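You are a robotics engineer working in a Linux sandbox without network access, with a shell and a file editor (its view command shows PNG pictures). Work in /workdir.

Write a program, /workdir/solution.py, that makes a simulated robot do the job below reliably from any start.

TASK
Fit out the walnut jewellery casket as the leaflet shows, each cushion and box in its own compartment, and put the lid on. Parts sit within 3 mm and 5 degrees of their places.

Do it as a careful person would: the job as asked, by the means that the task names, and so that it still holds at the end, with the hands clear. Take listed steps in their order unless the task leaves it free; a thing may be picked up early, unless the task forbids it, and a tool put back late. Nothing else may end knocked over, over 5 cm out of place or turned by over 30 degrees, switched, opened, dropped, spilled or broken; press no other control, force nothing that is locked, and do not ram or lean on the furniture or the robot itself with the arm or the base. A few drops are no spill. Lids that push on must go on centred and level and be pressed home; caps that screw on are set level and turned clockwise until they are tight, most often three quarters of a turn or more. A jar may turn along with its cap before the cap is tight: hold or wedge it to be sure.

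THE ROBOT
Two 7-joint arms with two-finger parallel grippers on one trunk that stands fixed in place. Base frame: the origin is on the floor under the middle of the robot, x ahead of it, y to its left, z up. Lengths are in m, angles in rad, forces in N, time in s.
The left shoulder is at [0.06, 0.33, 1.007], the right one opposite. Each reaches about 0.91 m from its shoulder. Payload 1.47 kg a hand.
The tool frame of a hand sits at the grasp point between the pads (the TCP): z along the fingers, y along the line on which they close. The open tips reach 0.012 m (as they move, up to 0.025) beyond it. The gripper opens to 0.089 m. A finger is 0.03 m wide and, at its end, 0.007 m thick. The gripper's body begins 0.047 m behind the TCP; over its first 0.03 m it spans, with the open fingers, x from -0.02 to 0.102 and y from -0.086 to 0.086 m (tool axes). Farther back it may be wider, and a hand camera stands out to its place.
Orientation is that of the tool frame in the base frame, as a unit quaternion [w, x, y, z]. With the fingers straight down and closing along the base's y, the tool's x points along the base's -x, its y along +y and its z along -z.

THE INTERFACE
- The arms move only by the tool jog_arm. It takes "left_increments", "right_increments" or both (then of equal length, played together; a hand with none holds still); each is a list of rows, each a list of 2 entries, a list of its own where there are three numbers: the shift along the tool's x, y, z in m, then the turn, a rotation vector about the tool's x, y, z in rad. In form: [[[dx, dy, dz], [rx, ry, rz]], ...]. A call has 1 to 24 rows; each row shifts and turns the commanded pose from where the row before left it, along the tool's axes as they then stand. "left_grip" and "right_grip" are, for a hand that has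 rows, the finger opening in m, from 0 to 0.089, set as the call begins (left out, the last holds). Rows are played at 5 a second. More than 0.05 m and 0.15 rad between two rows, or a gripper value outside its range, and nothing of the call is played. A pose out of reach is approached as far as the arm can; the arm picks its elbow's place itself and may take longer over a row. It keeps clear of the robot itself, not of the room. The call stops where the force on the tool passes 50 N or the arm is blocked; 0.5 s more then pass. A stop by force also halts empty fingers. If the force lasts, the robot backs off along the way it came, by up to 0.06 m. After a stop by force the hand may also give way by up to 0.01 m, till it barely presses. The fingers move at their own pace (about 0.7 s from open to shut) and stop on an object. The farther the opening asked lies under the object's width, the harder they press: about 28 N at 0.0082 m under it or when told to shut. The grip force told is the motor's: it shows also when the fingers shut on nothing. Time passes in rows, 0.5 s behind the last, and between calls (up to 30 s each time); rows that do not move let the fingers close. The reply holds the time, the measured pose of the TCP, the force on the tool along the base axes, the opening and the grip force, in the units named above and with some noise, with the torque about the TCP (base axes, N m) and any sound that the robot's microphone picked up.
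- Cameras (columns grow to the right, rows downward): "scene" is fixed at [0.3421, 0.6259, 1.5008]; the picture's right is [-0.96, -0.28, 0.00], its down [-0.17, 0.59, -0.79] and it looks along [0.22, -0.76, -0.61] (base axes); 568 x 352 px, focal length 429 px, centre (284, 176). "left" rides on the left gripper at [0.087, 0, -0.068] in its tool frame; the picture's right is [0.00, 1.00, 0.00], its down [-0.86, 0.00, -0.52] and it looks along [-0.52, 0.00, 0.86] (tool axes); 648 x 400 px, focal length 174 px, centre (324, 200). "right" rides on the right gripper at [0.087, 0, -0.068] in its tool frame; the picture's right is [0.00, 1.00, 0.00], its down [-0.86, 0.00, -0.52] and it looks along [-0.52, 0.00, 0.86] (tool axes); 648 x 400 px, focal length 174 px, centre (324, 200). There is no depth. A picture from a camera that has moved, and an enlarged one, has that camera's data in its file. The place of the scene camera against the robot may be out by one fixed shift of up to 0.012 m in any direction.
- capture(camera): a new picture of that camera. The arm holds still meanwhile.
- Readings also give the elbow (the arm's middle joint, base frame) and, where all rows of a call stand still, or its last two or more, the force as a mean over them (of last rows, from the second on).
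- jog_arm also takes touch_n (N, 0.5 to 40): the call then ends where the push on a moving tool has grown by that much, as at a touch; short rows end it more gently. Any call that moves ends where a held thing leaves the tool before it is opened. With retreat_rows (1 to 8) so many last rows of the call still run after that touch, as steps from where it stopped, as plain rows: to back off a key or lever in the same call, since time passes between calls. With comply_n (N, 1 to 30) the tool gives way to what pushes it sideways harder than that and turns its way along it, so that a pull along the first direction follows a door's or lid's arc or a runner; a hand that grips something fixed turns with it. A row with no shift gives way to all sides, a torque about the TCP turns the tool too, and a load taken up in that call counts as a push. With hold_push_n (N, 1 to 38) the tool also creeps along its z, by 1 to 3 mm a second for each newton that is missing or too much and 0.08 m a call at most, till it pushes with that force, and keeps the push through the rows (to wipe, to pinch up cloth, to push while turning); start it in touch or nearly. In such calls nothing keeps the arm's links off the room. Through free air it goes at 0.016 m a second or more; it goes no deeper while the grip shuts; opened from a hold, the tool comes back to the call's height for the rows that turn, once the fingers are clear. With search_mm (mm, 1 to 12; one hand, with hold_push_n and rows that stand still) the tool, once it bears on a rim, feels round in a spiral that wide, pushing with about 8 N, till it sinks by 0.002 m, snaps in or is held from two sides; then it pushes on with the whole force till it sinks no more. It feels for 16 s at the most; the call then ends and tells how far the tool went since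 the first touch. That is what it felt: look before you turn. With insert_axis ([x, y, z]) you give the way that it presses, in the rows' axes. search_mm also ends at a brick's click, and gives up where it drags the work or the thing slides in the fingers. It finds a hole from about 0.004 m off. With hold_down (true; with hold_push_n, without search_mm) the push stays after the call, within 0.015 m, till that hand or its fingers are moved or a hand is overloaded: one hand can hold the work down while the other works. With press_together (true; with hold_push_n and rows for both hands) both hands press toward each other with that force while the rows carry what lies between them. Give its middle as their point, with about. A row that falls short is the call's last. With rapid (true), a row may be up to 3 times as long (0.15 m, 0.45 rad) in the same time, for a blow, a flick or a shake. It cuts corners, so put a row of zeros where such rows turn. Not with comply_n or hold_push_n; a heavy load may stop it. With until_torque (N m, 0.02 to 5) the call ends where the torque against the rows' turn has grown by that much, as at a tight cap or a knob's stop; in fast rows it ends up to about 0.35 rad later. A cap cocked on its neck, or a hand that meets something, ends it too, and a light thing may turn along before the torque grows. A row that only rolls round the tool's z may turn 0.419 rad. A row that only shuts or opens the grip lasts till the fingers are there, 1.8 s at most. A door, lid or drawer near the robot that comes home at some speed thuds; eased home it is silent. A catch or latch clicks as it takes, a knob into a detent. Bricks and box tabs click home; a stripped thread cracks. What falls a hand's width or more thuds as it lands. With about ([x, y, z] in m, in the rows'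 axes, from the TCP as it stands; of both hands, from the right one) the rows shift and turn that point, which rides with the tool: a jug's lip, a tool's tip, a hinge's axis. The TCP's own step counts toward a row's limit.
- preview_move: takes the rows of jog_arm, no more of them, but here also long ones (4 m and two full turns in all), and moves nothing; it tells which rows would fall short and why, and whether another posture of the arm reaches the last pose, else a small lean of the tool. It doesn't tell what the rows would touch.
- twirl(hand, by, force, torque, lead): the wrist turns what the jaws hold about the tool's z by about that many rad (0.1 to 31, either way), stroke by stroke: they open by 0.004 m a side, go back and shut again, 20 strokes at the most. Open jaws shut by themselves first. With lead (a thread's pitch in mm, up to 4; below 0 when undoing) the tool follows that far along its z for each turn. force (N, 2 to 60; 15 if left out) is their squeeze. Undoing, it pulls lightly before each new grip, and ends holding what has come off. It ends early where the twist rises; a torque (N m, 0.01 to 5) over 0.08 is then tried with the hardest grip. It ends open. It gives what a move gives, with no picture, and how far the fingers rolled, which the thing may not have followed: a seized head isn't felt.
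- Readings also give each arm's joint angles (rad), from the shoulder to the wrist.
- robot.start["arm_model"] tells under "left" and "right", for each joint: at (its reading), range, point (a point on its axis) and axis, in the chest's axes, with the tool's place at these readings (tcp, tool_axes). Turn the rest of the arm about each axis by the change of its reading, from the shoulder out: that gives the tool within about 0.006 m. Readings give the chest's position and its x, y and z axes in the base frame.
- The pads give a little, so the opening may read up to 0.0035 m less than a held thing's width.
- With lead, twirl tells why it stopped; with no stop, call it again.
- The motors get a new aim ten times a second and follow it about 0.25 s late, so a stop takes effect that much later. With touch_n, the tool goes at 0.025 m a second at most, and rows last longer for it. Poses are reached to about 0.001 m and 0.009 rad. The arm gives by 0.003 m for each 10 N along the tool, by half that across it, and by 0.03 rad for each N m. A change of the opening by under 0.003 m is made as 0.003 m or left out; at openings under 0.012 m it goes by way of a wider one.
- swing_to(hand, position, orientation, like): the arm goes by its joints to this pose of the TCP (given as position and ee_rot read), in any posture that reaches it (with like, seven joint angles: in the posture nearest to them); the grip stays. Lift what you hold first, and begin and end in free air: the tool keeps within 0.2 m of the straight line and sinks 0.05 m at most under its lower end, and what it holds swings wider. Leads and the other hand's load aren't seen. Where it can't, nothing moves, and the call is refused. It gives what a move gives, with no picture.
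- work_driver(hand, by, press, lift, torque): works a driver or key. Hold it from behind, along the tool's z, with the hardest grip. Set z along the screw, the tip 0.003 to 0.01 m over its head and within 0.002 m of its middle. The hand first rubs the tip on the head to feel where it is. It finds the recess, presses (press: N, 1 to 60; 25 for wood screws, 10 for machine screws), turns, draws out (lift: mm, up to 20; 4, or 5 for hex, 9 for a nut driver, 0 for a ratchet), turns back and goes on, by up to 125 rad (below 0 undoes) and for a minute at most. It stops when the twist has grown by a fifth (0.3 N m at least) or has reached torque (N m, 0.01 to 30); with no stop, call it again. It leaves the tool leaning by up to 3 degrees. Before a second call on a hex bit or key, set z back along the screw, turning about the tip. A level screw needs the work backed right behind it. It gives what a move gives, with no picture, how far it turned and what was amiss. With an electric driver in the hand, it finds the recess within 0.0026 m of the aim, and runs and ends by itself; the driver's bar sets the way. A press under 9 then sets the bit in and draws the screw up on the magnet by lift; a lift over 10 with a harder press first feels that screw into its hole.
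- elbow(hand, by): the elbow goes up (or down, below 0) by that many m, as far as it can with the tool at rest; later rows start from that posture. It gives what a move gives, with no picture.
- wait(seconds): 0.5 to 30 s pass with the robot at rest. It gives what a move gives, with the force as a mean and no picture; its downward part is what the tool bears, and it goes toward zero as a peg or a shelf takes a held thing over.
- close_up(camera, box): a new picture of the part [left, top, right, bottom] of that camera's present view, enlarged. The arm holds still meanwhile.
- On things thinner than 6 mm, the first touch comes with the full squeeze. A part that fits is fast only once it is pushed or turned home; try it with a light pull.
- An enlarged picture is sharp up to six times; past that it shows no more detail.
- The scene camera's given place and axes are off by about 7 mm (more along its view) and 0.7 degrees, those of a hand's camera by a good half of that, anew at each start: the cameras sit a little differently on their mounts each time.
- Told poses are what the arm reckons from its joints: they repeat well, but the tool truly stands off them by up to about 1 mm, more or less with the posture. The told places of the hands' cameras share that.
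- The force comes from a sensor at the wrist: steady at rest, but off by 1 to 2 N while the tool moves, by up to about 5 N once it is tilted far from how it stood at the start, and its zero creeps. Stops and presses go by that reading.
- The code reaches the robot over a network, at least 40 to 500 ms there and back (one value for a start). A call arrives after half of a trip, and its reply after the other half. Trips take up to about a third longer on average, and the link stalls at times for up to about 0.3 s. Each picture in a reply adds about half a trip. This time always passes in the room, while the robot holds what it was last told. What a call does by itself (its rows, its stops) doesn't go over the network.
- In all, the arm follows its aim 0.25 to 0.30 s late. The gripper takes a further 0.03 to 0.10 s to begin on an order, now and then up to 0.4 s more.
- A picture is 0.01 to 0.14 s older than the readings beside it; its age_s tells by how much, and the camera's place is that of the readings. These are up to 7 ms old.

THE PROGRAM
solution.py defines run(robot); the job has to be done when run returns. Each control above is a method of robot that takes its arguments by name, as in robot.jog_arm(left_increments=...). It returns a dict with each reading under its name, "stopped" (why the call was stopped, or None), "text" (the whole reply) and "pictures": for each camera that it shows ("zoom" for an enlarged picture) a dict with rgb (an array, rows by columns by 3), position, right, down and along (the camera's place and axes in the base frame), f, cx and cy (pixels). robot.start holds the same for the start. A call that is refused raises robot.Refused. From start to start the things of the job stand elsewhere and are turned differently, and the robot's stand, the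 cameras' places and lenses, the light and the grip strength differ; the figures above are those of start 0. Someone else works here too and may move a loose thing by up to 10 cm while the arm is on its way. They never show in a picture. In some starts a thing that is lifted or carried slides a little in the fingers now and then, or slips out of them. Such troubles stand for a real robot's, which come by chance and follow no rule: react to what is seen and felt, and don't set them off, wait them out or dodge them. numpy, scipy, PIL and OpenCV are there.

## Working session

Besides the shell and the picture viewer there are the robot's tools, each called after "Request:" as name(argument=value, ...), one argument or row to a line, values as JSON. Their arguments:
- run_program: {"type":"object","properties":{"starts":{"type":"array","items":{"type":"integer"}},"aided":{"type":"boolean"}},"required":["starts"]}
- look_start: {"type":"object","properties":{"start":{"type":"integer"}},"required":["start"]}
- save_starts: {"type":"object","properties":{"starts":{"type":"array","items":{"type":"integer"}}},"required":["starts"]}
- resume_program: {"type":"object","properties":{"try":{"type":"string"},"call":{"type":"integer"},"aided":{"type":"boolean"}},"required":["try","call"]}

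Start 0 reads:
clock: 0.0
left_position: [0.3914, 0.0058, 1.1846]
left_ee_rot: [0.0, 0.0, 1.0, 0.0]
left_contact_force: [0.0, 0.0, 0.0]
left_torque: [0.0, 0.0, 0.0]
left_finger_gap: 0.0888
left_finger_force: 0.0
left_joint angles: [0.696, 0.037, 0.08, 1.367, -0.003, 1.738, -2.365]
left_elbow: [0.1063, 0.2859, 1.2981]
right_position: [0.3798, -0.3805, 1.0969]
right_ee_rot: [0.0, 0.0, 1.0, 0.0]
right_contact_force: [0.0, 0.0, 0.0]
right_torque: [0.0, 0.0, 0.0]
right_finger_gap: 0.0888
right_finger_force: 0.1
right_joint angles: [-0.937, -0.635, 0.534, 2.136, 0.307, 1.571, 2.649]
right_elbow: [-0.0001, -0.2029, 1.2701]
chest position: [0.0001, 0.0003, 1.007]
chest axes: [[1.0, -0.0003, 0.0], [0.0003, 1.0, 0.0], [0.0, 0.0, 1.0]]
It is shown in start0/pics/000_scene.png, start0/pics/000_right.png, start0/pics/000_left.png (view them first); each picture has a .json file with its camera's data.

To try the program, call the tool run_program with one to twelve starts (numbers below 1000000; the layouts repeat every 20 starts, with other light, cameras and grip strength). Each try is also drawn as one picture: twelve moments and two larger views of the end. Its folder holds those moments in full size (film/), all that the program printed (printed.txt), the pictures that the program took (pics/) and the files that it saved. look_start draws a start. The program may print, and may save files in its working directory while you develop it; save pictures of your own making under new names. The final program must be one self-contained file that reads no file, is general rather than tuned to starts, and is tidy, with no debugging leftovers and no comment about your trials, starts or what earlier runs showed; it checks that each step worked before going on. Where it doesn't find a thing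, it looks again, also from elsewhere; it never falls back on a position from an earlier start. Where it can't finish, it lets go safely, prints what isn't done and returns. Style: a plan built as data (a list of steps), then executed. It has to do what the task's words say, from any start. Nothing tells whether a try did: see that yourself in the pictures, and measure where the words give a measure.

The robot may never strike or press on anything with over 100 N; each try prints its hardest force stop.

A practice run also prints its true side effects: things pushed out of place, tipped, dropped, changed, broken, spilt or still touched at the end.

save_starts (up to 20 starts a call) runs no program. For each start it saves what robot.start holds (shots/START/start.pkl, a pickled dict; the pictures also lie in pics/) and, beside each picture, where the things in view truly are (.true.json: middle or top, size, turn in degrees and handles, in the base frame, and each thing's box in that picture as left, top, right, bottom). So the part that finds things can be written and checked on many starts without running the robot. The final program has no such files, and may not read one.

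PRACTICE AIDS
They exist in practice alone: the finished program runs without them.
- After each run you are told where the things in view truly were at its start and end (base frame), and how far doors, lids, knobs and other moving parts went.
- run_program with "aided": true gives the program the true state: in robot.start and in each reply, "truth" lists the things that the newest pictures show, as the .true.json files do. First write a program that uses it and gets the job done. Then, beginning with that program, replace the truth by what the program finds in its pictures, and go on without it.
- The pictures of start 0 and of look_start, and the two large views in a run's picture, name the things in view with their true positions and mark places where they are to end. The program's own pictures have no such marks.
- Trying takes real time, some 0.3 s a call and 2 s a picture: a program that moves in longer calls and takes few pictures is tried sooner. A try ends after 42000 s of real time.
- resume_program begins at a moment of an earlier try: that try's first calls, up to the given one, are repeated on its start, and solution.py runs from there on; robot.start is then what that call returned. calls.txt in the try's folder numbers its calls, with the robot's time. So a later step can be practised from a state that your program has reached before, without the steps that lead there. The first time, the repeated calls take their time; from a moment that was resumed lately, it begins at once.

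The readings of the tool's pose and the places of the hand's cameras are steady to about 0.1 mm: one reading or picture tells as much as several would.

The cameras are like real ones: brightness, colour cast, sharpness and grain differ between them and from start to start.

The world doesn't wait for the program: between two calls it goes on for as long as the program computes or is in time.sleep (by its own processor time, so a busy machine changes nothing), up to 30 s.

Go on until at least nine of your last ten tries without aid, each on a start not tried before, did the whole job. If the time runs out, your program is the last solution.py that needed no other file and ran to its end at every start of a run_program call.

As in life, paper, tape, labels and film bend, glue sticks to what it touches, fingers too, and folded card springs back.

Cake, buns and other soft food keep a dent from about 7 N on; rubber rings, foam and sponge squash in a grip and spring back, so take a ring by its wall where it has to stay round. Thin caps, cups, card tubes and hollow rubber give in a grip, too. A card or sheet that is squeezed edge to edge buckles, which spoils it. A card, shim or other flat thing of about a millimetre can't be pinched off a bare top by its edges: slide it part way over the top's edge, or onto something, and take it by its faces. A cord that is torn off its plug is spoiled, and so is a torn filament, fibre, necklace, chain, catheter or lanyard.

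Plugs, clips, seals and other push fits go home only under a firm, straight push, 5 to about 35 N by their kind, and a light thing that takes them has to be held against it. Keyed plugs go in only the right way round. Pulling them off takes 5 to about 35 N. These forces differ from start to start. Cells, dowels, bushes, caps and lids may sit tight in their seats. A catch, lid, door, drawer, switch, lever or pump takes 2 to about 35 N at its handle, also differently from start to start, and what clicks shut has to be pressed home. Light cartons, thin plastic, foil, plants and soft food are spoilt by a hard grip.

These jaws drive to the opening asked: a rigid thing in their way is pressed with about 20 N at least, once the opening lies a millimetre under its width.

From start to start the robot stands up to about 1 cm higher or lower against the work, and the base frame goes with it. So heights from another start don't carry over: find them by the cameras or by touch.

```bash
cd /workdir && ls -laR . | head -50 && cat start0/pics/*.json
```

```text
.:
total 16
drwxr-xr-x  4 agent agent 4096 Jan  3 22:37 .
drwxr-xr-x 22 root  root  4096 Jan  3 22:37 ..
drwxr-xr-x  2 agent agent 4096 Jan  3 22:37 pics
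drwxr-xr-x  3 agent agent 4096 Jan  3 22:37 start0

./pics:
total 8
drwxr-xr-x 2 agent agent 4096 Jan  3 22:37 .
drwxr-xr-x 4 agent agent 4096 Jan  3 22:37 ..

./start0:
total 12
drwxr-xr-x 3 agent agent 4096 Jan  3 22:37 .
drwxr-xr-x 4 agent agent 4096 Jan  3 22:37 ..
drwxr-xr-x 2 agent agent 4096 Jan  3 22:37 pics

./start0/pics:
total 1228
drwxr-xr-x 2 agent agent   4096 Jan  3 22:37 .
drwxr-xr-x 3 agent agent   4096 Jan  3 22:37 ..
-rw-r--r-- 1 agent agent    196 Jan  1  1970 000_left.json
-rw-r--r-- 1 agent agent 401200 Jan  1  1970 000_left.png
-rw-r--r-- 1 agent agent    195 Jan  1  1970 000_right.json
-rw-r--r-- 1 agent agent 438471 Jan  1  1970 000_right.png
-rw-r--r-- 1 agent agent    198 Jan  1  1970 000_scene.json
-rw-r--r-- 1 agent agent 390538 Jan  1  1970 000_scene.png
{"position": [0.3041, 0.0056, 1.2538], "right": [-0.0007, 1.0, -0.0008], "down": [0.8559, 0.001, 0.5171], "along": [0.5171, -0.0003, -0.8559], "f": 174.0, "cx": 324.0, "cy": 200.0, "age_s": 0.025}{"position": [0.2924, -0.3816, 1.1649], "right": [-0.0011, 1.0, -0.0004], "down": [0.856, 0.0012, 0.5169], "along": [0.5169, 0.0002, -0.856], "f": 174.0, "cx": 324.0, "cy": 200.0, "age_s": 0.047}{"position": [0.3421, 0.6259, 1.5008], "right": [-0.9611, -0.2763, 0.0], "down": [-0.1682, 0.5853, -0.7932], "along": [0.2191, -0.7623, -0.609], "f": 429.0, "cx": 284.0, "cy": 176.0, "age_s": 0.046}
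```

View /workdir/start0/pics/000_scene.png

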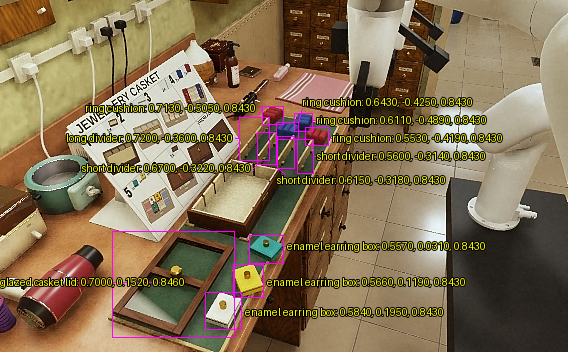

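View /workdir/start0/pics/000_right.png

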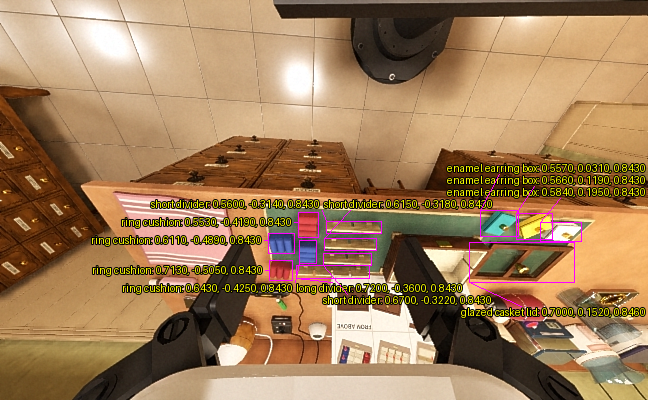

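View /workdir/start0/pics/000_left.png

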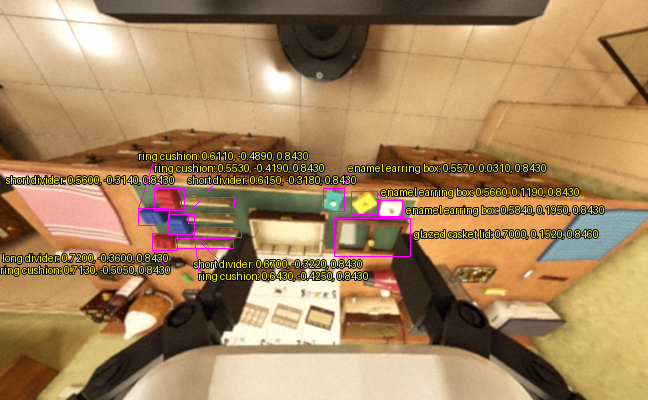

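Request:
save_starts(
  starts=[0,1,2,3,4,5,6,7,8,9,10,11,12,13,14,15,16,17,18,19],
)

```text
shots/0: start.pkl, pics/000_scene.true.json, pics/000_right.true.json, pics/000_left.true.json
shots/1: start.pkl, pics/000_scene.true.json, pics/000_right.true.json, pics/000_left.true.json
shots/2: start.pkl, pics/000_scene.true.json, pics/000_right.true.json, pics/000_left.true.json
shots/3: start.pkl, pics/000_scene.true.json, pics/000_right.true.json, pics/000_left.true.json
shots/4: start.pkl, pics/000_scene.true.json, pics/000_right.true.json, pics/000_left.true.json
shots/5: start.pkl, pics/000_scene.true.json, pics/000_right.true.json, pics/000_left.true.json
shots/6: start.pkl, pics/000_scene.true.json, pics/000_right.true.json, pics/000_left.true.json
shots/7: start.pkl, pics/000_scene.true.json, pics/000_right.true.json, pics/000_left.true.json
shots/8: start.pkl, pics/000_scene.true.json, pics/000_right.true.json, pics/000_left.true.json
shots/9: start.pkl, pics/000_scene.true.json, pics/000_right.true.json, pics/000_left.true.json
shots/10: start.pkl, pics/000_scene.true.json, pics/000_right.true.json, pics/000_left.true.json
shots/11: start.pkl, pics/000_scene.true.json, pics/000_right.true.json, pics/000_left.true.json
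shots/12: start.pkl, pics/000_scene.true.json, pics/000_right.true.json, pics/000_left.true.json
shots/13: start.pkl, pics/000_scene.true.json, pics/000_right.true.json, pics/000_left.true.json
shots/14: start.pkl, pics/000_scene.true.json, pics/000_right.true.json, pics/000_left.true.json
shots/15: start.pkl, pics/000_scene.true.json, pics/000_right.true.json, pics/000_left.true.json
shots/16: start.pkl, pics/000_scene.true.json, pics/000_right.true.json, pics/000_left.true.json
shots/17: start.pkl, pics/000_scene.true.json, pics/000_right.true.json, pics/000_left.true.json
shots/18: start.pkl, pics/000_scene.true.json, pics/000_right.true.json, pics/000_left.true.json
shots/19: start.pkl, pics/000_scene.true.json, pics/000_right.true.json, pics/000_left.true.json
```

```bash
cd /workdir && ls -R shots/0 && cat shots/0/pics/000_scene.true.json && python3 -c "
import pickle
d=pickle.load(open('shots/0/start.pkl','rb'))
for k,v in d.items():
    if k=='pictures':
        for c,p in v.items(): print(c,{a:(b if a!='rgb' else b.shape) for a,b in p.items()})
    else: print(k,':',v)
"; nproc; free -g; python3 -c "import cv2,scipy,numpy,sys;print(cv2.__version__,scipy.__version__,numpy.__version__,sys.version)"; pip list 2>/dev/null
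```

```text
shots/0:
pics
start.pkl

shots/0/pics:
000_left.json
000_left.png
000_left.true.json
000_right.json
000_right.png
000_right.true.json
000_scene.json
000_scene.png
000_scene.true.json
{"time_s": 0.0, "things": [{"name": "long divider", "centre": [0.72, -0.36, 0.843], "size": [0.202, 0.005, 0.03], "yaw": -94.0, "tilt": 0, "foot_top_z": [0.828, 0.858], "box": [239, 117, 269, 160]}, {"name": "short divider", "centre": [0.67, -0.322, 0.843], "size": [0.127, 0.005, 0.03], "yaw": -94.0, "tilt": 0, "foot_top_z": [0.828, 0.858], "box": [257, 132, 276, 164]}, {"name": "short divider", "centre": [0.615, -0.318, 0.843], "size": [0.127, 0.005, 0.03], "yaw": -94.0, "tilt": 0, "foot_top_z": [0.828, 0.858], "box": [277, 136, 294, 168]}, {"name": "short divider", "centre": [0.56, -0.314, 0.843], "size": [0.127, 0.005, 0.03], "yaw": -94.0, "tilt": 0, "foot_top_z": [0.828, 0.858], "box": [297, 139, 313, 173]}, {"name": "ring cushion", "centre": [0.553, -0.419, 0.843], "size": [0.043, 0.056, 0.03], "yaw": -94.0, "tilt": 0, "foot_top_z": [0.828, 0.858], "box": [305, 127, 328, 145]}, {"name": "ring cushion", "centre": [0.713, -0.505, 0.843], "size": [0.043, 0.056, 0.03], "yaw": 166.0, "tilt": 0, "foot_top_z": [0.828, 0.858], "box": [262, 106, 283, 124]}, {"name": "ring cushion", "centre": [0.643, -0.425, 0.843], "size": [0.043, 0.056, 0.03], "yaw": -94.0, "tilt": 0, "foot_top_z": [0.828, 0.858], "box": [276, 122, 298, 139]}, {"name": "ring cushion", "centre": [0.611, -0.489, 0.843], "size": [0.043, 0.056, 0.03], "yaw": 0.0, "tilt": 0, "foot_top_z": [0.828, 0.858], "box": [294, 113, 312, 131]}, {"name": "enamel earring box", "centre": [0.584, 0.195, 0.843], "size": [0.043, 0.056, 0.03], "yaw": -4.0, "tilt": 0, "foot_top_z": [0.828, 0.859], "box": [205, 292, 241, 329]}, {"name": "enamel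 earring box", "centre": [0.566, 0.119, 0.843], "size": [0.043, 0.056, 0.03], "yaw": 38.0, "tilt": 0, "foot_top_z": [0.828, 0.859], "box": [233, 264, 263, 297]}, {"name": "enamel earring box", "centre": [0.557, 0.031, 0.843], "size": [0.043, 0.056, 0.03], "yaw": -107.0, "tilt": 0, "foot_top_z": [0.828, 0.859], "box": [249, 235, 283, 263]}, {"name": "glazed casket lid", "centre": [0.7, 0.152, 0.846], "size": [0.217, 0.142, 0.036], "yaw": -94.0, "tilt": 0, "foot_top_z": [0.828, 0.864], "box": [112, 231, 234, 337]}]}stopped : None
text : clock: 0.0
left_position: [0.3914, 0.0058, 1.1846]
left_ee_rot: [0.0, 0.0, 1.0, 0.0]
left_contact_force: [0.0, 0.0, 0.0]
left_torque: [0.0, 0.0, 0.0]
left_finger_gap: 0.0888
left_finger_force: 0.0
left_joint angles: [0.696, 0.037, 0.08, 1.367, -0.003, 1.738, -2.365]
left_elbow: [0.1063, 0.2859, 1.2981]
right_position: [0.3798, -0.3805, 1.0969]
right_ee_rot: [0.0, 0.0, 1.0, 0.0]
right_contact_force: [0.0, 0.0, 0.0]
right_torque: [0.0, 0.0, 0.0]
right_finger_gap: 0.0888
right_finger_force: 0.1
right_joint angles: [-0.937, -0.635, 0.534, 2.136, 0.307, 1.571, 2.649]
right_elbow: [-0.0001, -0.2029, 1.2701]
chest position: [0.0001, 0.0003, 1.007]
chest axes: [[1.0, -0.0003, 0.0], [0.0003, 1.0, 0.0], [0.0, 0.0, 1.0]]
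clock : 0.0
left_position : [0.3914, 0.0058, 1.1846]
left_ee_rot : [0.0, 0.0, 1.0, 0.0]
left_contact_force : [0.0, 0.0, 0.0]
left_torque : [0.0, 0.0, 0.0]
left_finger_gap : 0.0888
left_finger_force : 0.0
left_joint angles : [0.696, 0.037, 0.08, 1.367, -0.003, 1.738, -2.365]
left_elbow : [0.1063, 0.2859, 1.2981]
right_position : [0.3798, -0.3805, 1.0969]
right_ee_rot : [0.0, 0.0, 1.0, 0.0]
right_contact_force : [0.0, 0.0, 0.0]
right_torque : [0.0, 0.0, 0.0]
right_finger_gap : 0.0888
right_finger_force : 0.1
right_joint angles : [-0.937, -0.635, 0.534, 2.136, 0.307, 1.571, 2.649]
right_elbow : [-0.0001, -0.2029, 1.2701]
chest position : [0.0001, 0.0003, 1.007]
chest axes : [[1.0, -0.0003, 0.0], [0.0003, 1.0, 0.0], [0.0, 0.0, 1.0]]
scene {'position': array([0.3421, 0.6259, 1.5008]), 'right': array([-0.9611, -0.2763,  0.    ]), 'down': array([-0.1682,  0.5853, -0.7932]), 'along': array([ 0.2191, -0.7623, -0.609 ]), 'f': 429.0, 'cx': 284.0, 'cy': 176.0, 'age_s': 0.046, 'rgb': (352, 568, 3)}
right {'position': array([ 0.2924, -0.3816,  1.1649]), 'right': array([-1.1e-03,  1.0e+00, -4.0e-04]), 'down': array([0.856 , 0.0012, 0.5169]), 'along': array([ 5.169e-01,  2.000e-04, -8.560e-01]), 'f': 174.0, 'cx': 324.0, 'cy': 200.0, 'age_s': 0.047, 'rgb': (400, 648, 3)}
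left {'position': array([0.3041, 0.0056, 1.2538]), 'right': array([-7.e-04,  1.e+00, -8.e-04]), 'down': array([0.8559, 0.001 , 0.5171]), 'along': array([ 5.171e-01, -3.000e-04, -8.559e-01]), 'f': 174.0, 'cx': 324.0, 'cy': 200.0, 'age_s': 0.025, 'rgb': (400, 648, 3)}
arm_model : {'left': {'at': [0.69691, 0.03613, 0.07994, 1.36642, -0.00279, 1.73922, -2.36562], 'range': [[-3.05433, 3.05433], [-2.02458, 2.05949], [-3.05433, 3.05433], [-0.05236, 3.15905], [-3.05433, 3.05433], [-1.65806, 3.10669], [-3.05433, 3.05433]], 'point': [[0.06, 0.33, 0.0], [0.06, 0.33, 0.0], [0.0681, 0.3232, 0.2928], [0.1055, 0.2864, 0.2909], [0.3374, 0.0591, 0.4247], [0.3374, 0.0591, 0.4247], [0.3916, 0.0059, 0.3277]], 'axis': [[0.0, 0.0, -1.0], [0.6418, 0.7669, 0.0], [-0.0277, 0.0232, -0.9993], [0.701, 0.7132, -0.0029], [-0.7035, 0.6907, -0.1675], [0.7006, 0.7135, -0.0002], [0.0002, 0.0001, 1.0]], 'slides': [False, False, False, False, False, False, False], 'tcp': [0.3916, 0.0058, 0.1779], 'tool_axes': [[-1.0, 0.0003, 0.0002], [0.0003, 1.0, -0.0001], [-0.0002, -0.0001, -1.0]]}, 'right': {'at': [-0.93707, -0.63565, 0.53477, 2.13593, 0.30718, 1.57149, 2.64924], 'range': [[-3.05433, 3.05433], [-2.02458, 2.05949], [-3.05433, 3.05433], [-0.05236, 3.15905], [-3.05433, 3.05433], [-1.65806, 3.10669], [-3.05433, 3.05433]], 'point': [[0.06, -0.33, 0.0], [0.06, -0.33, 0.0], [-0.043, -0.1898, 0.2358], [0.0001, -0.2033, 0.2626], [0.313, -0.3445, 0.3366], [0.313, -0.3445, 0.3366], [0.3799, -0.3804, 0.2396]], 'axis': [[0.0, 0.0, 1.0], [0.8058, 0.5922, 0.0], [-0.3515, 0.4784, 0.8047], [0.4505, 0.8399, -0.3025], [0.8813, -0.4726, 0.0004], [0.4726, 0.8813, -0.0002], [-0.0004, 0.0, -1.0]], 'slides': [False, False, False, False, False, False, False], 'tcp': [0.3799, -0.3804, 0.0898], 'tool_axes': [[-1.0, -0.0001, 0.0004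], [-0.0001, 1.0, 0.0], [-0.0004, 0.0, -1.0]]}}
2
               total        used        free      shared  buff/cache   available
Mem:               3           0           3           0           0           3
Swap:              0           0           0
4.12.0 1.16.1 2.3.5 3.13.15 (main, Aug  5 2026, 12:25:43) [GCC 15.3.0]
```

```bash
cd /workdir && mkdir -p v && python3 -c "
import pickle,cv2,numpy as np,json
for k in range(2):
  ims=[]
  for s in range(k*10,k*10+10):
    d=pickle.load(open(f'shots/{s}/start.pkl','rb'))
    im=d['pictures']['scene']['rgb'][:,:,::-1].copy()
    cv2.putText(im,str(s),(5,25),0,1,(0,255,255),2)
    ims.append(cv2.resize(im,(568,352)))
    p=d['pictures']
    print(s,p['scene']['position'],p['scene']['f'],p['scene']['rgb'].shape,p['left']['f'],p['right']['f'],p['left']['rgb'].shape,d['left_position'],d['right_position'],d['chest position'])
  ims+= [ims[0]*0]*2
  cv2.imwrite(f'v/scenes{k}.png',np.vstack([np.hstack(ims[i:i+3]) for i in range(0,12,3)]))
"
python3 -c "
import json
for s in range(20):
    t=json.load(open(f'/workdir/shots/{s}/pics/000_scene.true.json'))['things']
    print(s)
    for x in t: print('   ',x['name'],x['centre'],x['size'],x['yaw'],x['foot_top_z'], {k:v for k,v in x.items() if k not in ('name','centre','size','yaw','foot_top_z','box','tilt')})
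" | head -150
```

```text
0 [0.3421 0.6259 1.5008] 429.0 (352, 568, 3) 174.0 174.0 (400, 648, 3) [0.3914, 0.0058, 1.1846] [0.3798, -0.3805, 1.0969] [0.0001, 0.0003, 1.007]
1 [ 0.3315 -0.7442  1.5037] 401.5 (352, 568, 3) 174.0 174.0 (400, 648, 3) [0.3681, 0.1334, 1.0951] [0.3284, -0.2131, 1.1288] [0.0001, 0.0001, 1.0071]
2 [0.1468 0.5846 2.0272] 483.6 (352, 568, 3) 174.0 174.0 (400, 648, 3) [0.3842, 0.0751, 1.1159] [0.354, -0.1672, 1.1806] [0.0001, -0.0001, 1.0071]
3 [ 0.2319 -0.6484  1.4824] 424.2 (352, 568, 3) 174.0 174.0 (400, 648, 3) [0.3699, 0.128, 1.117] [0.3651, -0.1414, 1.1514] [0.0001, -0.0, 1.007]
4 [0.3018 0.6933 1.5689] 398.9 (352, 568, 3) 174.0 174.0 (400, 648, 3) [0.3497, 0.1761, 1.1517] [0.3518, -0.1712, 1.1128] [0.0001, 0.0001, 1.0072]
5 [ 0.3396 -0.6571  1.5996] 428.4 (352, 568, 3) 174.0 174.0 (400, 648, 3) [0.3665, 0.1382, 1.1619] [0.3254, -0.2177, 1.17] [0.0001, -0.0001, 1.0069]
6 [0.2545 0.5784 1.7712] 350.5 (352, 568, 3) 174.0 174.0 (400, 648, 3) [0.3556, 0.1637, 1.1675] [0.3465, -0.1824, 1.1054] [0.0001, 0.0001, 1.0071]
7 [0.2066 0.734  1.6221] 376.4 (352, 568, 3) 174.0 174.0 (400, 648, 3) [0.3458, 0.1839, 1.1635] [0.3561, -0.1634, 1.1115] [-0.0001, 0.0001, 1.0071]
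8 [0.0319 0.7374 1.4772] 455.6 (352, 568, 3) 174.0 174.0 (400, 648, 3) [0.3672, 0.1369, 1.1468] [0.3717, -0.1228, 1.1461] [0.0001, 0.0001, 1.007]
9 [-0.2529 -1.0687  2.1328] 483.6 (352, 568, 3) 174.0 174.0 (400, 648, 3) [0.3777, 0.1033, 1.1695] [0.3557, -0.2962, 1.1391] [-0.0002, -0.0001, 1.0067]
10 [0.2552 0.8636 1.9256] 483.6 (352, 568, 3) 174.0 174.0 (400, 648, 3) [0.3609, 0.1499, 1.1434] [0.3405, -0.1936, 1.1396] [0.0, 0.0001, 1.0069]
11 [ 0.1091 -0.8114  1.9621] 483.6 (352, 568, 3) 174.0 174.0 (400, 648, 3) [0.3897, 0.0399, 1.0811] [0.3617, -0.3695, 1.167] [0.0, 0.0002, 1.007]
12 [ 0.0361 -0.7985  2.0614] 483.6 (352, 568, 3) 174.0 174.0 (400, 648, 3) [0.3628, 0.1475, 1.1594] [0.3316, -0.6243, 1.1066] [-0.0001, -0.0, 1.0069]
13 [ 0.268  -0.5838  1.7238] 390.1 (352, 568, 3) 174.0 174.0 (400, 648, 3) [0.3642, 0.1447, 1.1174] [0.409, -0.216, 1.0915] [-0.0001, -0.0, 1.0069]
14 [0.1812 1.173  1.6446] 483.6 (352, 568, 3) 174.0 174.0 (400, 648, 3) [0.3733, 0.1186, 1.1394] [0.3564, -0.1624, 1.1556] [0.0, -0.0, 1.007]
15 [-0.0432 -1.2729  1.9206] 483.6 (352, 568, 3) 174.0 174.0 (400, 648, 3) [0.353, 0.1697, 1.153] [0.3448, -0.1861, 1.1296] [-0.0, -0.0001, 1.007]
16 [0.2616 0.5437 1.7378] 394.2 (352, 568, 3) 174.0 174.0 (400, 648, 3) [0.3716, 0.1239, 1.1409] [0.4018, -0.2306, 1.0987] [-0.0, -0.0, 1.0069]
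17 [ 0.2389 -0.9685  1.6999] 483.6 (352, 568, 3) 174.0 174.0 (400, 648, 3) [0.3609, 0.1513, 1.1577] [0.355, -0.1644, 1.1954] [-0.0001, -0.0, 1.0071]
18 [0.4503 0.7366 1.5954] 357.9 (352, 568, 3) 174.0 174.0 (400, 648, 3) [0.373, 0.1208, 1.1404] [0.3969, -0.2386, 1.1118] [0.0001, 0.0001, 1.0071]
19 [0.3527 0.7395 1.5921] 377.4 (352, 568, 3) 174.0 174.0 (400, 648, 3) [0.3878, 0.0558, 1.0747] [0.3467, -0.1818, 1.1547] [-0.0001, 0.0, 1.0069]
0
    long divider [0.72, -0.36, 0.843] [0.202, 0.005, 0.03] -94.0 [0.828, 0.858] {}
    short divider [0.67, -0.322, 0.843] [0.127, 0.005, 0.03] -94.0 [0.828, 0.858] {}
    short divider [0.615, -0.318, 0.843] [0.127, 0.005, 0.03] -94.0 [0.828, 0.858] {}
    short divider [0.56, -0.314, 0.843] [0.127, 0.005, 0.03] -94.0 [0.828, 0.858] {}
    ring cushion [0.553, -0.419, 0.843] [0.043, 0.056, 0.03] -94.0 [0.828, 0.858] {}
    ring cushion [0.713, -0.505, 0.843] [0.043, 0.056, 0.03] 166.0 [0.828, 0.858] {}
    ring cushion [0.643, -0.425, 0.843] [0.043, 0.056, 0.03] -94.0 [0.828, 0.858] {}
    ring cushion [0.611, -0.489, 0.843] [0.043, 0.056, 0.03] 0.0 [0.828, 0.858] {}
    enamel earring box [0.584, 0.195, 0.843] [0.043, 0.056, 0.03] -4.0 [0.828, 0.859] {}
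    enamel earring box [0.566, 0.119, 0.843] [0.043, 0.056, 0.03] 38.0 [0.828, 0.859] {}
    enamel earring box [0.557, 0.031, 0.843] [0.043, 0.056, 0.03] -107.0 [0.828, 0.859] {}
    glazed casket lid [0.7, 0.152, 0.846] [0.217, 0.142, 0.036] -94.0 [0.828, 0.864] {}
1
    long divider [0.699, -0.208, 0.853] [0.202, 0.005, 0.03] -89.0 [0.838, 0.868] {}
    short divider [0.646, -0.174, 0.853] [0.127, 0.005, 0.03] -89.0 [0.838, 0.868] {}
    short divider [0.591, -0.176, 0.853] [0.127, 0.005, 0.03] -89.0 [0.838, 0.868] {}
    short divider [0.536, -0.177, 0.853] [0.127, 0.005, 0.03] -89.0 [0.838, 0.868] {}
    ring cushion [0.538, -0.282, 0.853] [0.043, 0.056, 0.03] -89.0 [0.838, 0.868] {}
    ring cushion [0.656, -0.365, 0.853] [0.043, 0.056, 0.03] -43.0 [0.838, 0.868] {}
    ring cushion [0.628, -0.28, 0.853] [0.043, 0.056, 0.03] -89.0 [0.838, 0.868] {}
    ring cushion [0.571, -0.398, 0.85] [0.043, 0.056, 0.03] 11.0 [0.826, 0.874] {}
    enamel earring box [0.514, 0.362, 0.854] [0.043, 0.056, 0.03] -156.0 [0.838, 0.869] {}
    enamel earring box [0.507, 0.258, 0.854] [0.043, 0.056, 0.03] 56.0 [0.838, 0.869] {}
    enamel earring box [0.517, 0.143, 0.854] [0.043, 0.056, 0.03] 1.0 [0.838, 0.869] {}
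    glazed casket lid [0.632, 0.3, 0.856] [0.217, 0.142, 0.036] -89.0 [0.838, 0.874] {}
    walnut jewellery casket [0.627, 0.045, 0.86] [0.217, 0.144, 0.044] -89.0 [0.838, 0.882] {}
    casket work board [0.603, 0.015, 0.837] [0.8, 0.23, 0.021] -89.0 [0.826, 0.847] {}
2
    long divider [0.716, -0.212, 0.851] [0.202, 0.005, 0.03] -86.0 [0.836, 0.866] {}
    short divider [0.662, -0.18, 0.851] [0.127, 0.005, 0.03] -86.0 [0.836, 0.866] {}
    short divider [0.607, -0.184, 0.851] [0.127, 0.005, 0.03] -86.0 [0.836, 0.866] {}
    short divider [0.552, -0.187, 0.851] [0.127, 0.005, 0.03] -86.0 [0.836, 0.866] {}
    ring cushion [0.521, 0.027, 0.851] [0.043, 0.056, 0.03] -12.0 [0.836, 0.866] {}
    ring cushion [0.653, -0.358, 0.851] [0.043, 0.056, 0.03] -86.0 [0.836, 0.866] {}
    ring cushion [0.619, -0.293, 0.851] [0.043, 0.056, 0.03] -12.0 [0.836, 0.866] {}
    ring cushion [0.586, -0.406, 0.848] [0.043, 0.056, 0.03] 96.0 [0.823, 0.872] {}
    enamel earring box [0.496, 0.362, 0.852] [0.043, 0.056, 0.03] -99.0 [0.836, 0.867] {}
    enamel earring box [0.514, 0.267, 0.852] [0.043, 0.056, 0.03] 125.0 [0.836, 0.867] {}
    enamel earring box [0.522, 0.132, 0.852] [0.043, 0.056, 0.03] 4.0 [0.836, 0.867] {}
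    glazed casket lid [0.63, 0.294, 0.854] [0.217, 0.142, 0.036] -86.0 [0.836, 0.872] {}
    walnut jewellery casket [0.635, 0.038, 0.858] [0.217, 0.144, 0.044] -86.0 [0.836, 0.88] {}
    casket work board [0.613, 0.007, 0.835] [0.8, 0.23, 0.021] -86.0 [0.824, 0.845] {}
3
    long divider [0.699, -0.142, 0.852] [0.202, 0.005, 0.03] -84.0 [0.837, 0.867] {}
    short divider [0.643, -0.112, 0.852] [0.127, 0.005, 0.03] -84.0 [0.837, 0.867] {}
    short divider [0.588, -0.118, 0.852] [0.127, 0.005, 0.03] -84.0 [0.837, 0.867] {}
    short divider [0.534, -0.124, 0.852] [0.127, 0.005, 0.03] -84.0 [0.837, 0.867] {}
    ring cushion [0.545, -0.228, 0.852] [0.043, 0.056, 0.03] -84.0 [0.837, 0.867] {}
    ring cushion [0.642, -0.29, 0.852] [0.043, 0.056, 0.03] -84.0 [0.837, 0.867] {}
    ring cushion [0.506, -0.016, 0.852] [0.043, 0.056, 0.03] 19.0 [0.837, 0.867] {}
    ring cushion [0.552, -0.3, 0.852] [0.043, 0.056, 0.03] -84.0 [0.837, 0.867] {}
    enamel earring box [0.471, 0.355, 0.852] [0.043, 0.056, 0.03] -74.0 [0.837, 0.868] {}
    enamel earring box [0.472, 0.257, 0.852] [0.043, 0.056, 0.03] -9.0 [0.837, 0.868] {}
    enamel earring box [0.476, 0.173, 0.852] [0.043, 0.056, 0.03] 16.0 [0.837, 0.868] {}
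    glazed casket lid [0.591, 0.36, 0.855] [0.217, 0.142, 0.036] -84.0 [0.837, 0.873] {}
    walnut jewellery casket [0.607, 0.105, 0.859] [0.217, 0.144, 0.044] -84.0 [0.837, 0.881] {}
    casket work board [0.586, 0.073, 0.836] [0.8, 0.23, 0.021] -84.0 [0.825, 0.846] {}
4
    long divider [0.743, -0.179, 0.853] [0.202, 0.005, 0.03] -84.0 [0.838, 0.868] {}
    short divider [0.687, -0.15, 0.853] [0.127, 0.005, 0.03] -84.0 [0.838, 0.868] {}
    short divider [0.633, -0.155, 0.853] [0.127, 0.005, 0.03] -84.0 [0.838, 0.868] {}
    short divider [0.578, -0.161, 0.853] [0.127, 0.005, 0.03] -84.0 [0.838, 0.868] {}
    ring cushion [0.589, -0.266, 0.853] [0.043, 0.056, 0.03] -84.0 [0.838, 0.867] {}
    ring cushion [0.708, -0.353, 0.853] [0.043, 0.056, 0.03] -15.0 [0.838, 0.867] {}
    ring cushion [0.542, -0.058, 0.853] [0.043, 0.056, 0.03] 74.0 [0.838, 0.867] {}
    ring cushion [0.633, -0.355, 0.853] [0.043, 0.056, 0.03] 83.0 [0.838, 0.867] {}
    enamel earring box [0.507, 0.333, 0.853] [0.043, 0.056, 0.03] -95.0 [0.838, 0.868] {}
    enamel earring box [0.525, 0.251, 0.853] [0.043, 0.056, 0.03] 6.0 [0.838, 0.868] {}
    enamel earring box [0.517, 0.184, 0.853] [0.043, 0.056, 0.03] -93.0 [0.838, 0.868] {}
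    glazed casket lid [0.636, 0.322, 0.856] [0.217, 0.142, 0.036] -84.0 [0.838, 0.874] {}
    walnut jewellery casket [0.651, 0.068, 0.86] [0.217, 0.144, 0.044] -84.0 [0.838, 0.882] {}
    casket work board [0.63, 0.035, 0.836] [0.8, 0.23, 0.021] -84.0 [0.826, 0.847] {}
5
    long divider [0.744, -0.211, 0.844] [0.202, 0.005, 0.03] -95.0 [0.829, 0.859] {}
    short divider [0.696, -0.171, 0.844] [0.127, 0.005, 0.03] -95.0 [0.829, 0.859] {}
    short divider [0.641, -0.166, 0.844] [0.127, 0.005, 0.03] -95.0 [0.829, 0.859] {}
    short divider [0.586, -0.161, 0.844] [0.127, 0.005, 0.03] -95.0 [0.829, 0.859] {}
    ring cushion [0.577, -0.266, 0.844] [0.043, 0.056, 0.03] -95.0 [0.829, 0.859] {}
    ring cushion [0.679, -0.388, 0.842] [0.043, 0.056, 0.03] 39.0 [0.816, 0.868] {}
    ring cushion [0.666, -0.274, 0.844] [0.043, 0.056, 0.03] -95.0 [0.829, 0.859] {}
    ring cushion [0.594, -0.343, 0.844] [0.043, 0.056, 0.03] -95.0 [0.829, 0.859] {}
    enamel earring box [0.62, 0.386, 0.844] [0.043, 0.056, 0.03] 4.0 [0.829, 0.86] {}
    enamel earring box [0.597, 0.298, 0.844] [0.043, 0.056, 0.03] 160.0 [0.829, 0.86] {}
    enamel earring box [0.585, 0.05, 0.844] [0.043, 0.056, 0.03] 10.0 [0.829, 0.86] {}
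    glazed casket lid [0.736, 0.302, 0.847] [0.217, 0.142, 0.036] -95.0 [0.829, 0.865] {}
6
    long divider [0.716, -0.125, 0.845] [0.202, 0.005, 0.03] -85.0 [0.83, 0.86] {}
    short divider [0.661, -0.095, 0.845] [0.127, 0.005, 0.03] -85.0 [0.83, 0.86] {}
    short divider [0.607, -0.1, 0.845] [0.127, 0.005, 0.03] -85.0 [0.83, 0.86] {}
    short divider [0.552, -0.105, 0.845] [0.127, 0.005, 0.03] -85.0 [0.83, 0.86] {}
    ring cushion [0.561, -0.21, 0.845] [0.043, 0.056, 0.03] -85.0 [0.83, 0.86] {}
    ring cushion [0.733, -0.297, 0.845] [0.043, 0.056, 0.03] 110.0 [0.83, 0.86] {}
    ring cushion [0.768, -0.179, 0.839] [0.043, 0.056, 0.03] -178.0 [0.818, 0.86] {}
    ring cushion [0.645, -0.28, 0.845] [0.043, 0.056, 0.03] -165.0 [0.83, 0.86] {}
    enamel earring box [0.483, 0.493, 0.842] [0.043, 0.056, 0.03] -77.0 [0.817, 0.866] {}
    enamel earring box [0.503, 0.307, 0.846] [0.043, 0.056, 0.03] 5.0 [0.83, 0.861] {}
    enamel earring box [0.512, 0.213, 0.846] [0.043, 0.056, 0.03] 5.0 [0.83, 0.861] {}
    glazed casket lid [0.616, 0.378, 0.848] [0.217, 0.142, 0.036] -85.0 [0.83, 0.866] {}
    walnut jewellery casket [0.628, 0.123, 0.852] [0.217, 0.144, 0.044] -85.0 [0.83, 0.874] {}
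    casket work board [0.606, 0.091, 0.829] [0.8, 0.23, 0.021] -85.0 [0.818, 0.839] {}
7
    long divider [0.688, -0.098, 0.849] [0.202, 0.005, 0.03] -86.0 [0.834, 0.864] {}
    short divider [0.634, -0.067, 0.849] [0.127, 0.005, 0.03] -86.0 [0.834, 0.864] {}
    short divider [0.579, -0.071, 0.849] [0.127, 0.005, 0.03] -86.0 [0.834, 0.864] {}
    short divider [0.524, -0.075, 0.849] [0.127, 0.005, 0.03] -86.0 [0.834, 0.864] {}
    ring cushion [0.532, -0.18, 0.849] [0.043, 0.056, 0.03] -86.0 [0.834, 0.863] {}
    ring cushion [0.603, -0.25, 0.849] [0.043, 0.056, 0.03] -120.0 [0.834, 0.863] {}
    ring cushion [0.708, -0.257, 0.849] [0.043, 0.056, 0.03] 57.0 [0.834, 0.863] {}
    ring cushion [0.519, -0.277, 0.849] [0.043, 0.056, 0.03] 33.0 [0.834, 0.863] {}
    enamel earring box [0.475, 0.433, 0.849] [0.043, 0.056, 0.03] 4.0 [0.834, 0.864] {}
    enamel earring box [0.482, 0.338, 0.849] [0.043, 0.056, 0.03] 4.0 [0.834, 0.864] {}
    enamel earring box [0.489, 0.243, 0.849] [0.043, 0.056, 0.03] 4.0 [0.834, 0.864] {}
    glazed casket lid [0.595, 0.407, 0.852] [0.217, 0.142, 0.036] -86.0 [0.834, 0.87] {}
    walnut jewellery casket [0.603, 0.151, 0.856] [0.217, 0.144, 0.044] -86.0 [0.834, 0.878] {}
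    casket work board [0.582, 0.12, 0.832] [0.8, 0.23, 0.021] -86.0 [0.822, 0.843] {}
8
    long divider [0.7, -0.127, 0.844] [0.202, 0.005, 0.03] -86.0 [0.829, 0.859] {}
    short divider [0.645, -0.096, 0.844] [0.127, 0.005, 0.03] -86.0 [0.829, 0.859] {}
    short divider [0.591, -0.1, 0.844] [0.127, 0.005, 0.03] -86.0 [0.829, 0.859] {}
    short divider [0.536, -0.103, 0.844] [0.127, 0.005, 0.03] -86.0 [0.829, 0.859] {}
    ring cushion [0.543, -0.208, 0.844] [0.043, 0.056, 0.03] -86.0 [0.829, 0.858] {}
    ring cushion [0.745, -0.297, 0.842] [0.043, 0.056, 0.03] 61.0 [0.816, 0.867] {}
    ring cushion [0.633, -0.202, 0.844] [0.043, 0.056, 0.03] -86.0 [0.829, 0.858] {}
    ring cushion [0.532, -0.321, 0.842] [0.043, 0.056, 0.03] 42.0 [0.816, 0.868] {}
    enamel earring box [0.483, 0.473, 0.844] [0.043, 0.056, 0.03] 100.0 [0.829, 0.859] {}
    enamel earring box [0.482, 0.346, 0.844] [0.043, 0.056, 0.03] 75.0 [0.829, 0.859] {}
    enamel earring box [0.503, 0.215, 0.844] [0.043, 0.056, 0.03] 4.0 [0.829, 0.859] {}
    glazed casket lid [0.61, 0.378, 0.847] [0.217, 0.142, 0.036] -86.0 [0.829, 0.865] {}
    walnut jewellery casket [0.617, 0.123, 0.851] [0.217, 0.144, 0.044] -86.0 [0.829, 0.873] {}
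    casket work board [0.595, 0.091, 0.827] [0.8, 0.23, 0.021] -86.0 [0.817, 0.838] {}
9
    long divider [0.646, -0.28, 0.845] [0.202, 0.005, 0.03] -96.0 [0.83, 0.86] {}
    short divider [0.597, -0.24, 0.845] [0.127, 0.005, 0.03] -96.0 [0.83, 0.86] {}
    short divider [0.543, -0.234, 0.845] [0.127, 0.005, 0.03] -96.0 [0.83, 0.86] {}
    short divider [0.488, -0.228, 0.845] [0.127, 0.005, 0.03] -96.0 [0.83, 0.86] {}
    ring cushion [0.477, -0.333, 0.845] [0.043, 0.056, 0.03] -96.0 [0.83, 0.859] {}
    ring cushion [0.544, -0.428, 0.845] [0.043, 0.056, 0.03] -50.0 [0.83, 0.859] {}
    ring cushion [0.674, -0.435, 0.84] [0.043, 0.056, 0.03] 143.0 [0.817, 0.863] {}
    ring cushion [0.47, -0.404, 0.845] [0.043, 0.056, 0.03] -96.0 [0.83, 0.859] {}
    enamel earring box [0.529, 0.28, 0.845] [0.043, 0.056, 0.03] -6.0 [0.83, 0.86] {}
    enamel earring box [0.528, 0.37, 0.843] [0.043, 0.056, 0.03] 62.0 [0.817, 0.868] {}
    enamel earring box [0.516, 0.156, 0.845] [0.043, 0.056, 0.03] 38.0 [0.83, 0.86] {}
    glazed casket lid [0.643, 0.233, 0.848] [0.217, 0.142, 0.036] -96.0 [0.83, 0.866] {}
    walnut jewellery casket [0.606, -0.019, 0.852] [0.217, 0.144, 0.044] -96.0 [0.83, 0.874] {}
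    casket work board [0.579, -0.047, 0.828] [0.8, 0.23, 0.021] -96.0 [0.818, 0.839] {}
10
    long divider [0.754, -0.19, 0.839] [0.202, 0.005, 0.03] -96.0 [0.824, 0.854] {}
    short divider [0.706, -0.15, 0.839] [0.127, 0.005, 0.03] -96.0 [0.824, 0.854] {}
    short divider [0.651, -0.145, 0.839] [0.127, 0.005, 0.03] -96.0 [0.824, 0.854] {}Traceback (most recent call last):
  File "<string>", line 6, in <module>
    for x in t: print('   ',x['name'],x['centre'],x['size'],x['yaw'],x['foot_top_z'], {k:v for k,v in x.items() if k not in ('name','centre','size','yaw','foot_top_z','box','tilt')})
                                                  ~^^^^^^^^
KeyError: 'size'
```

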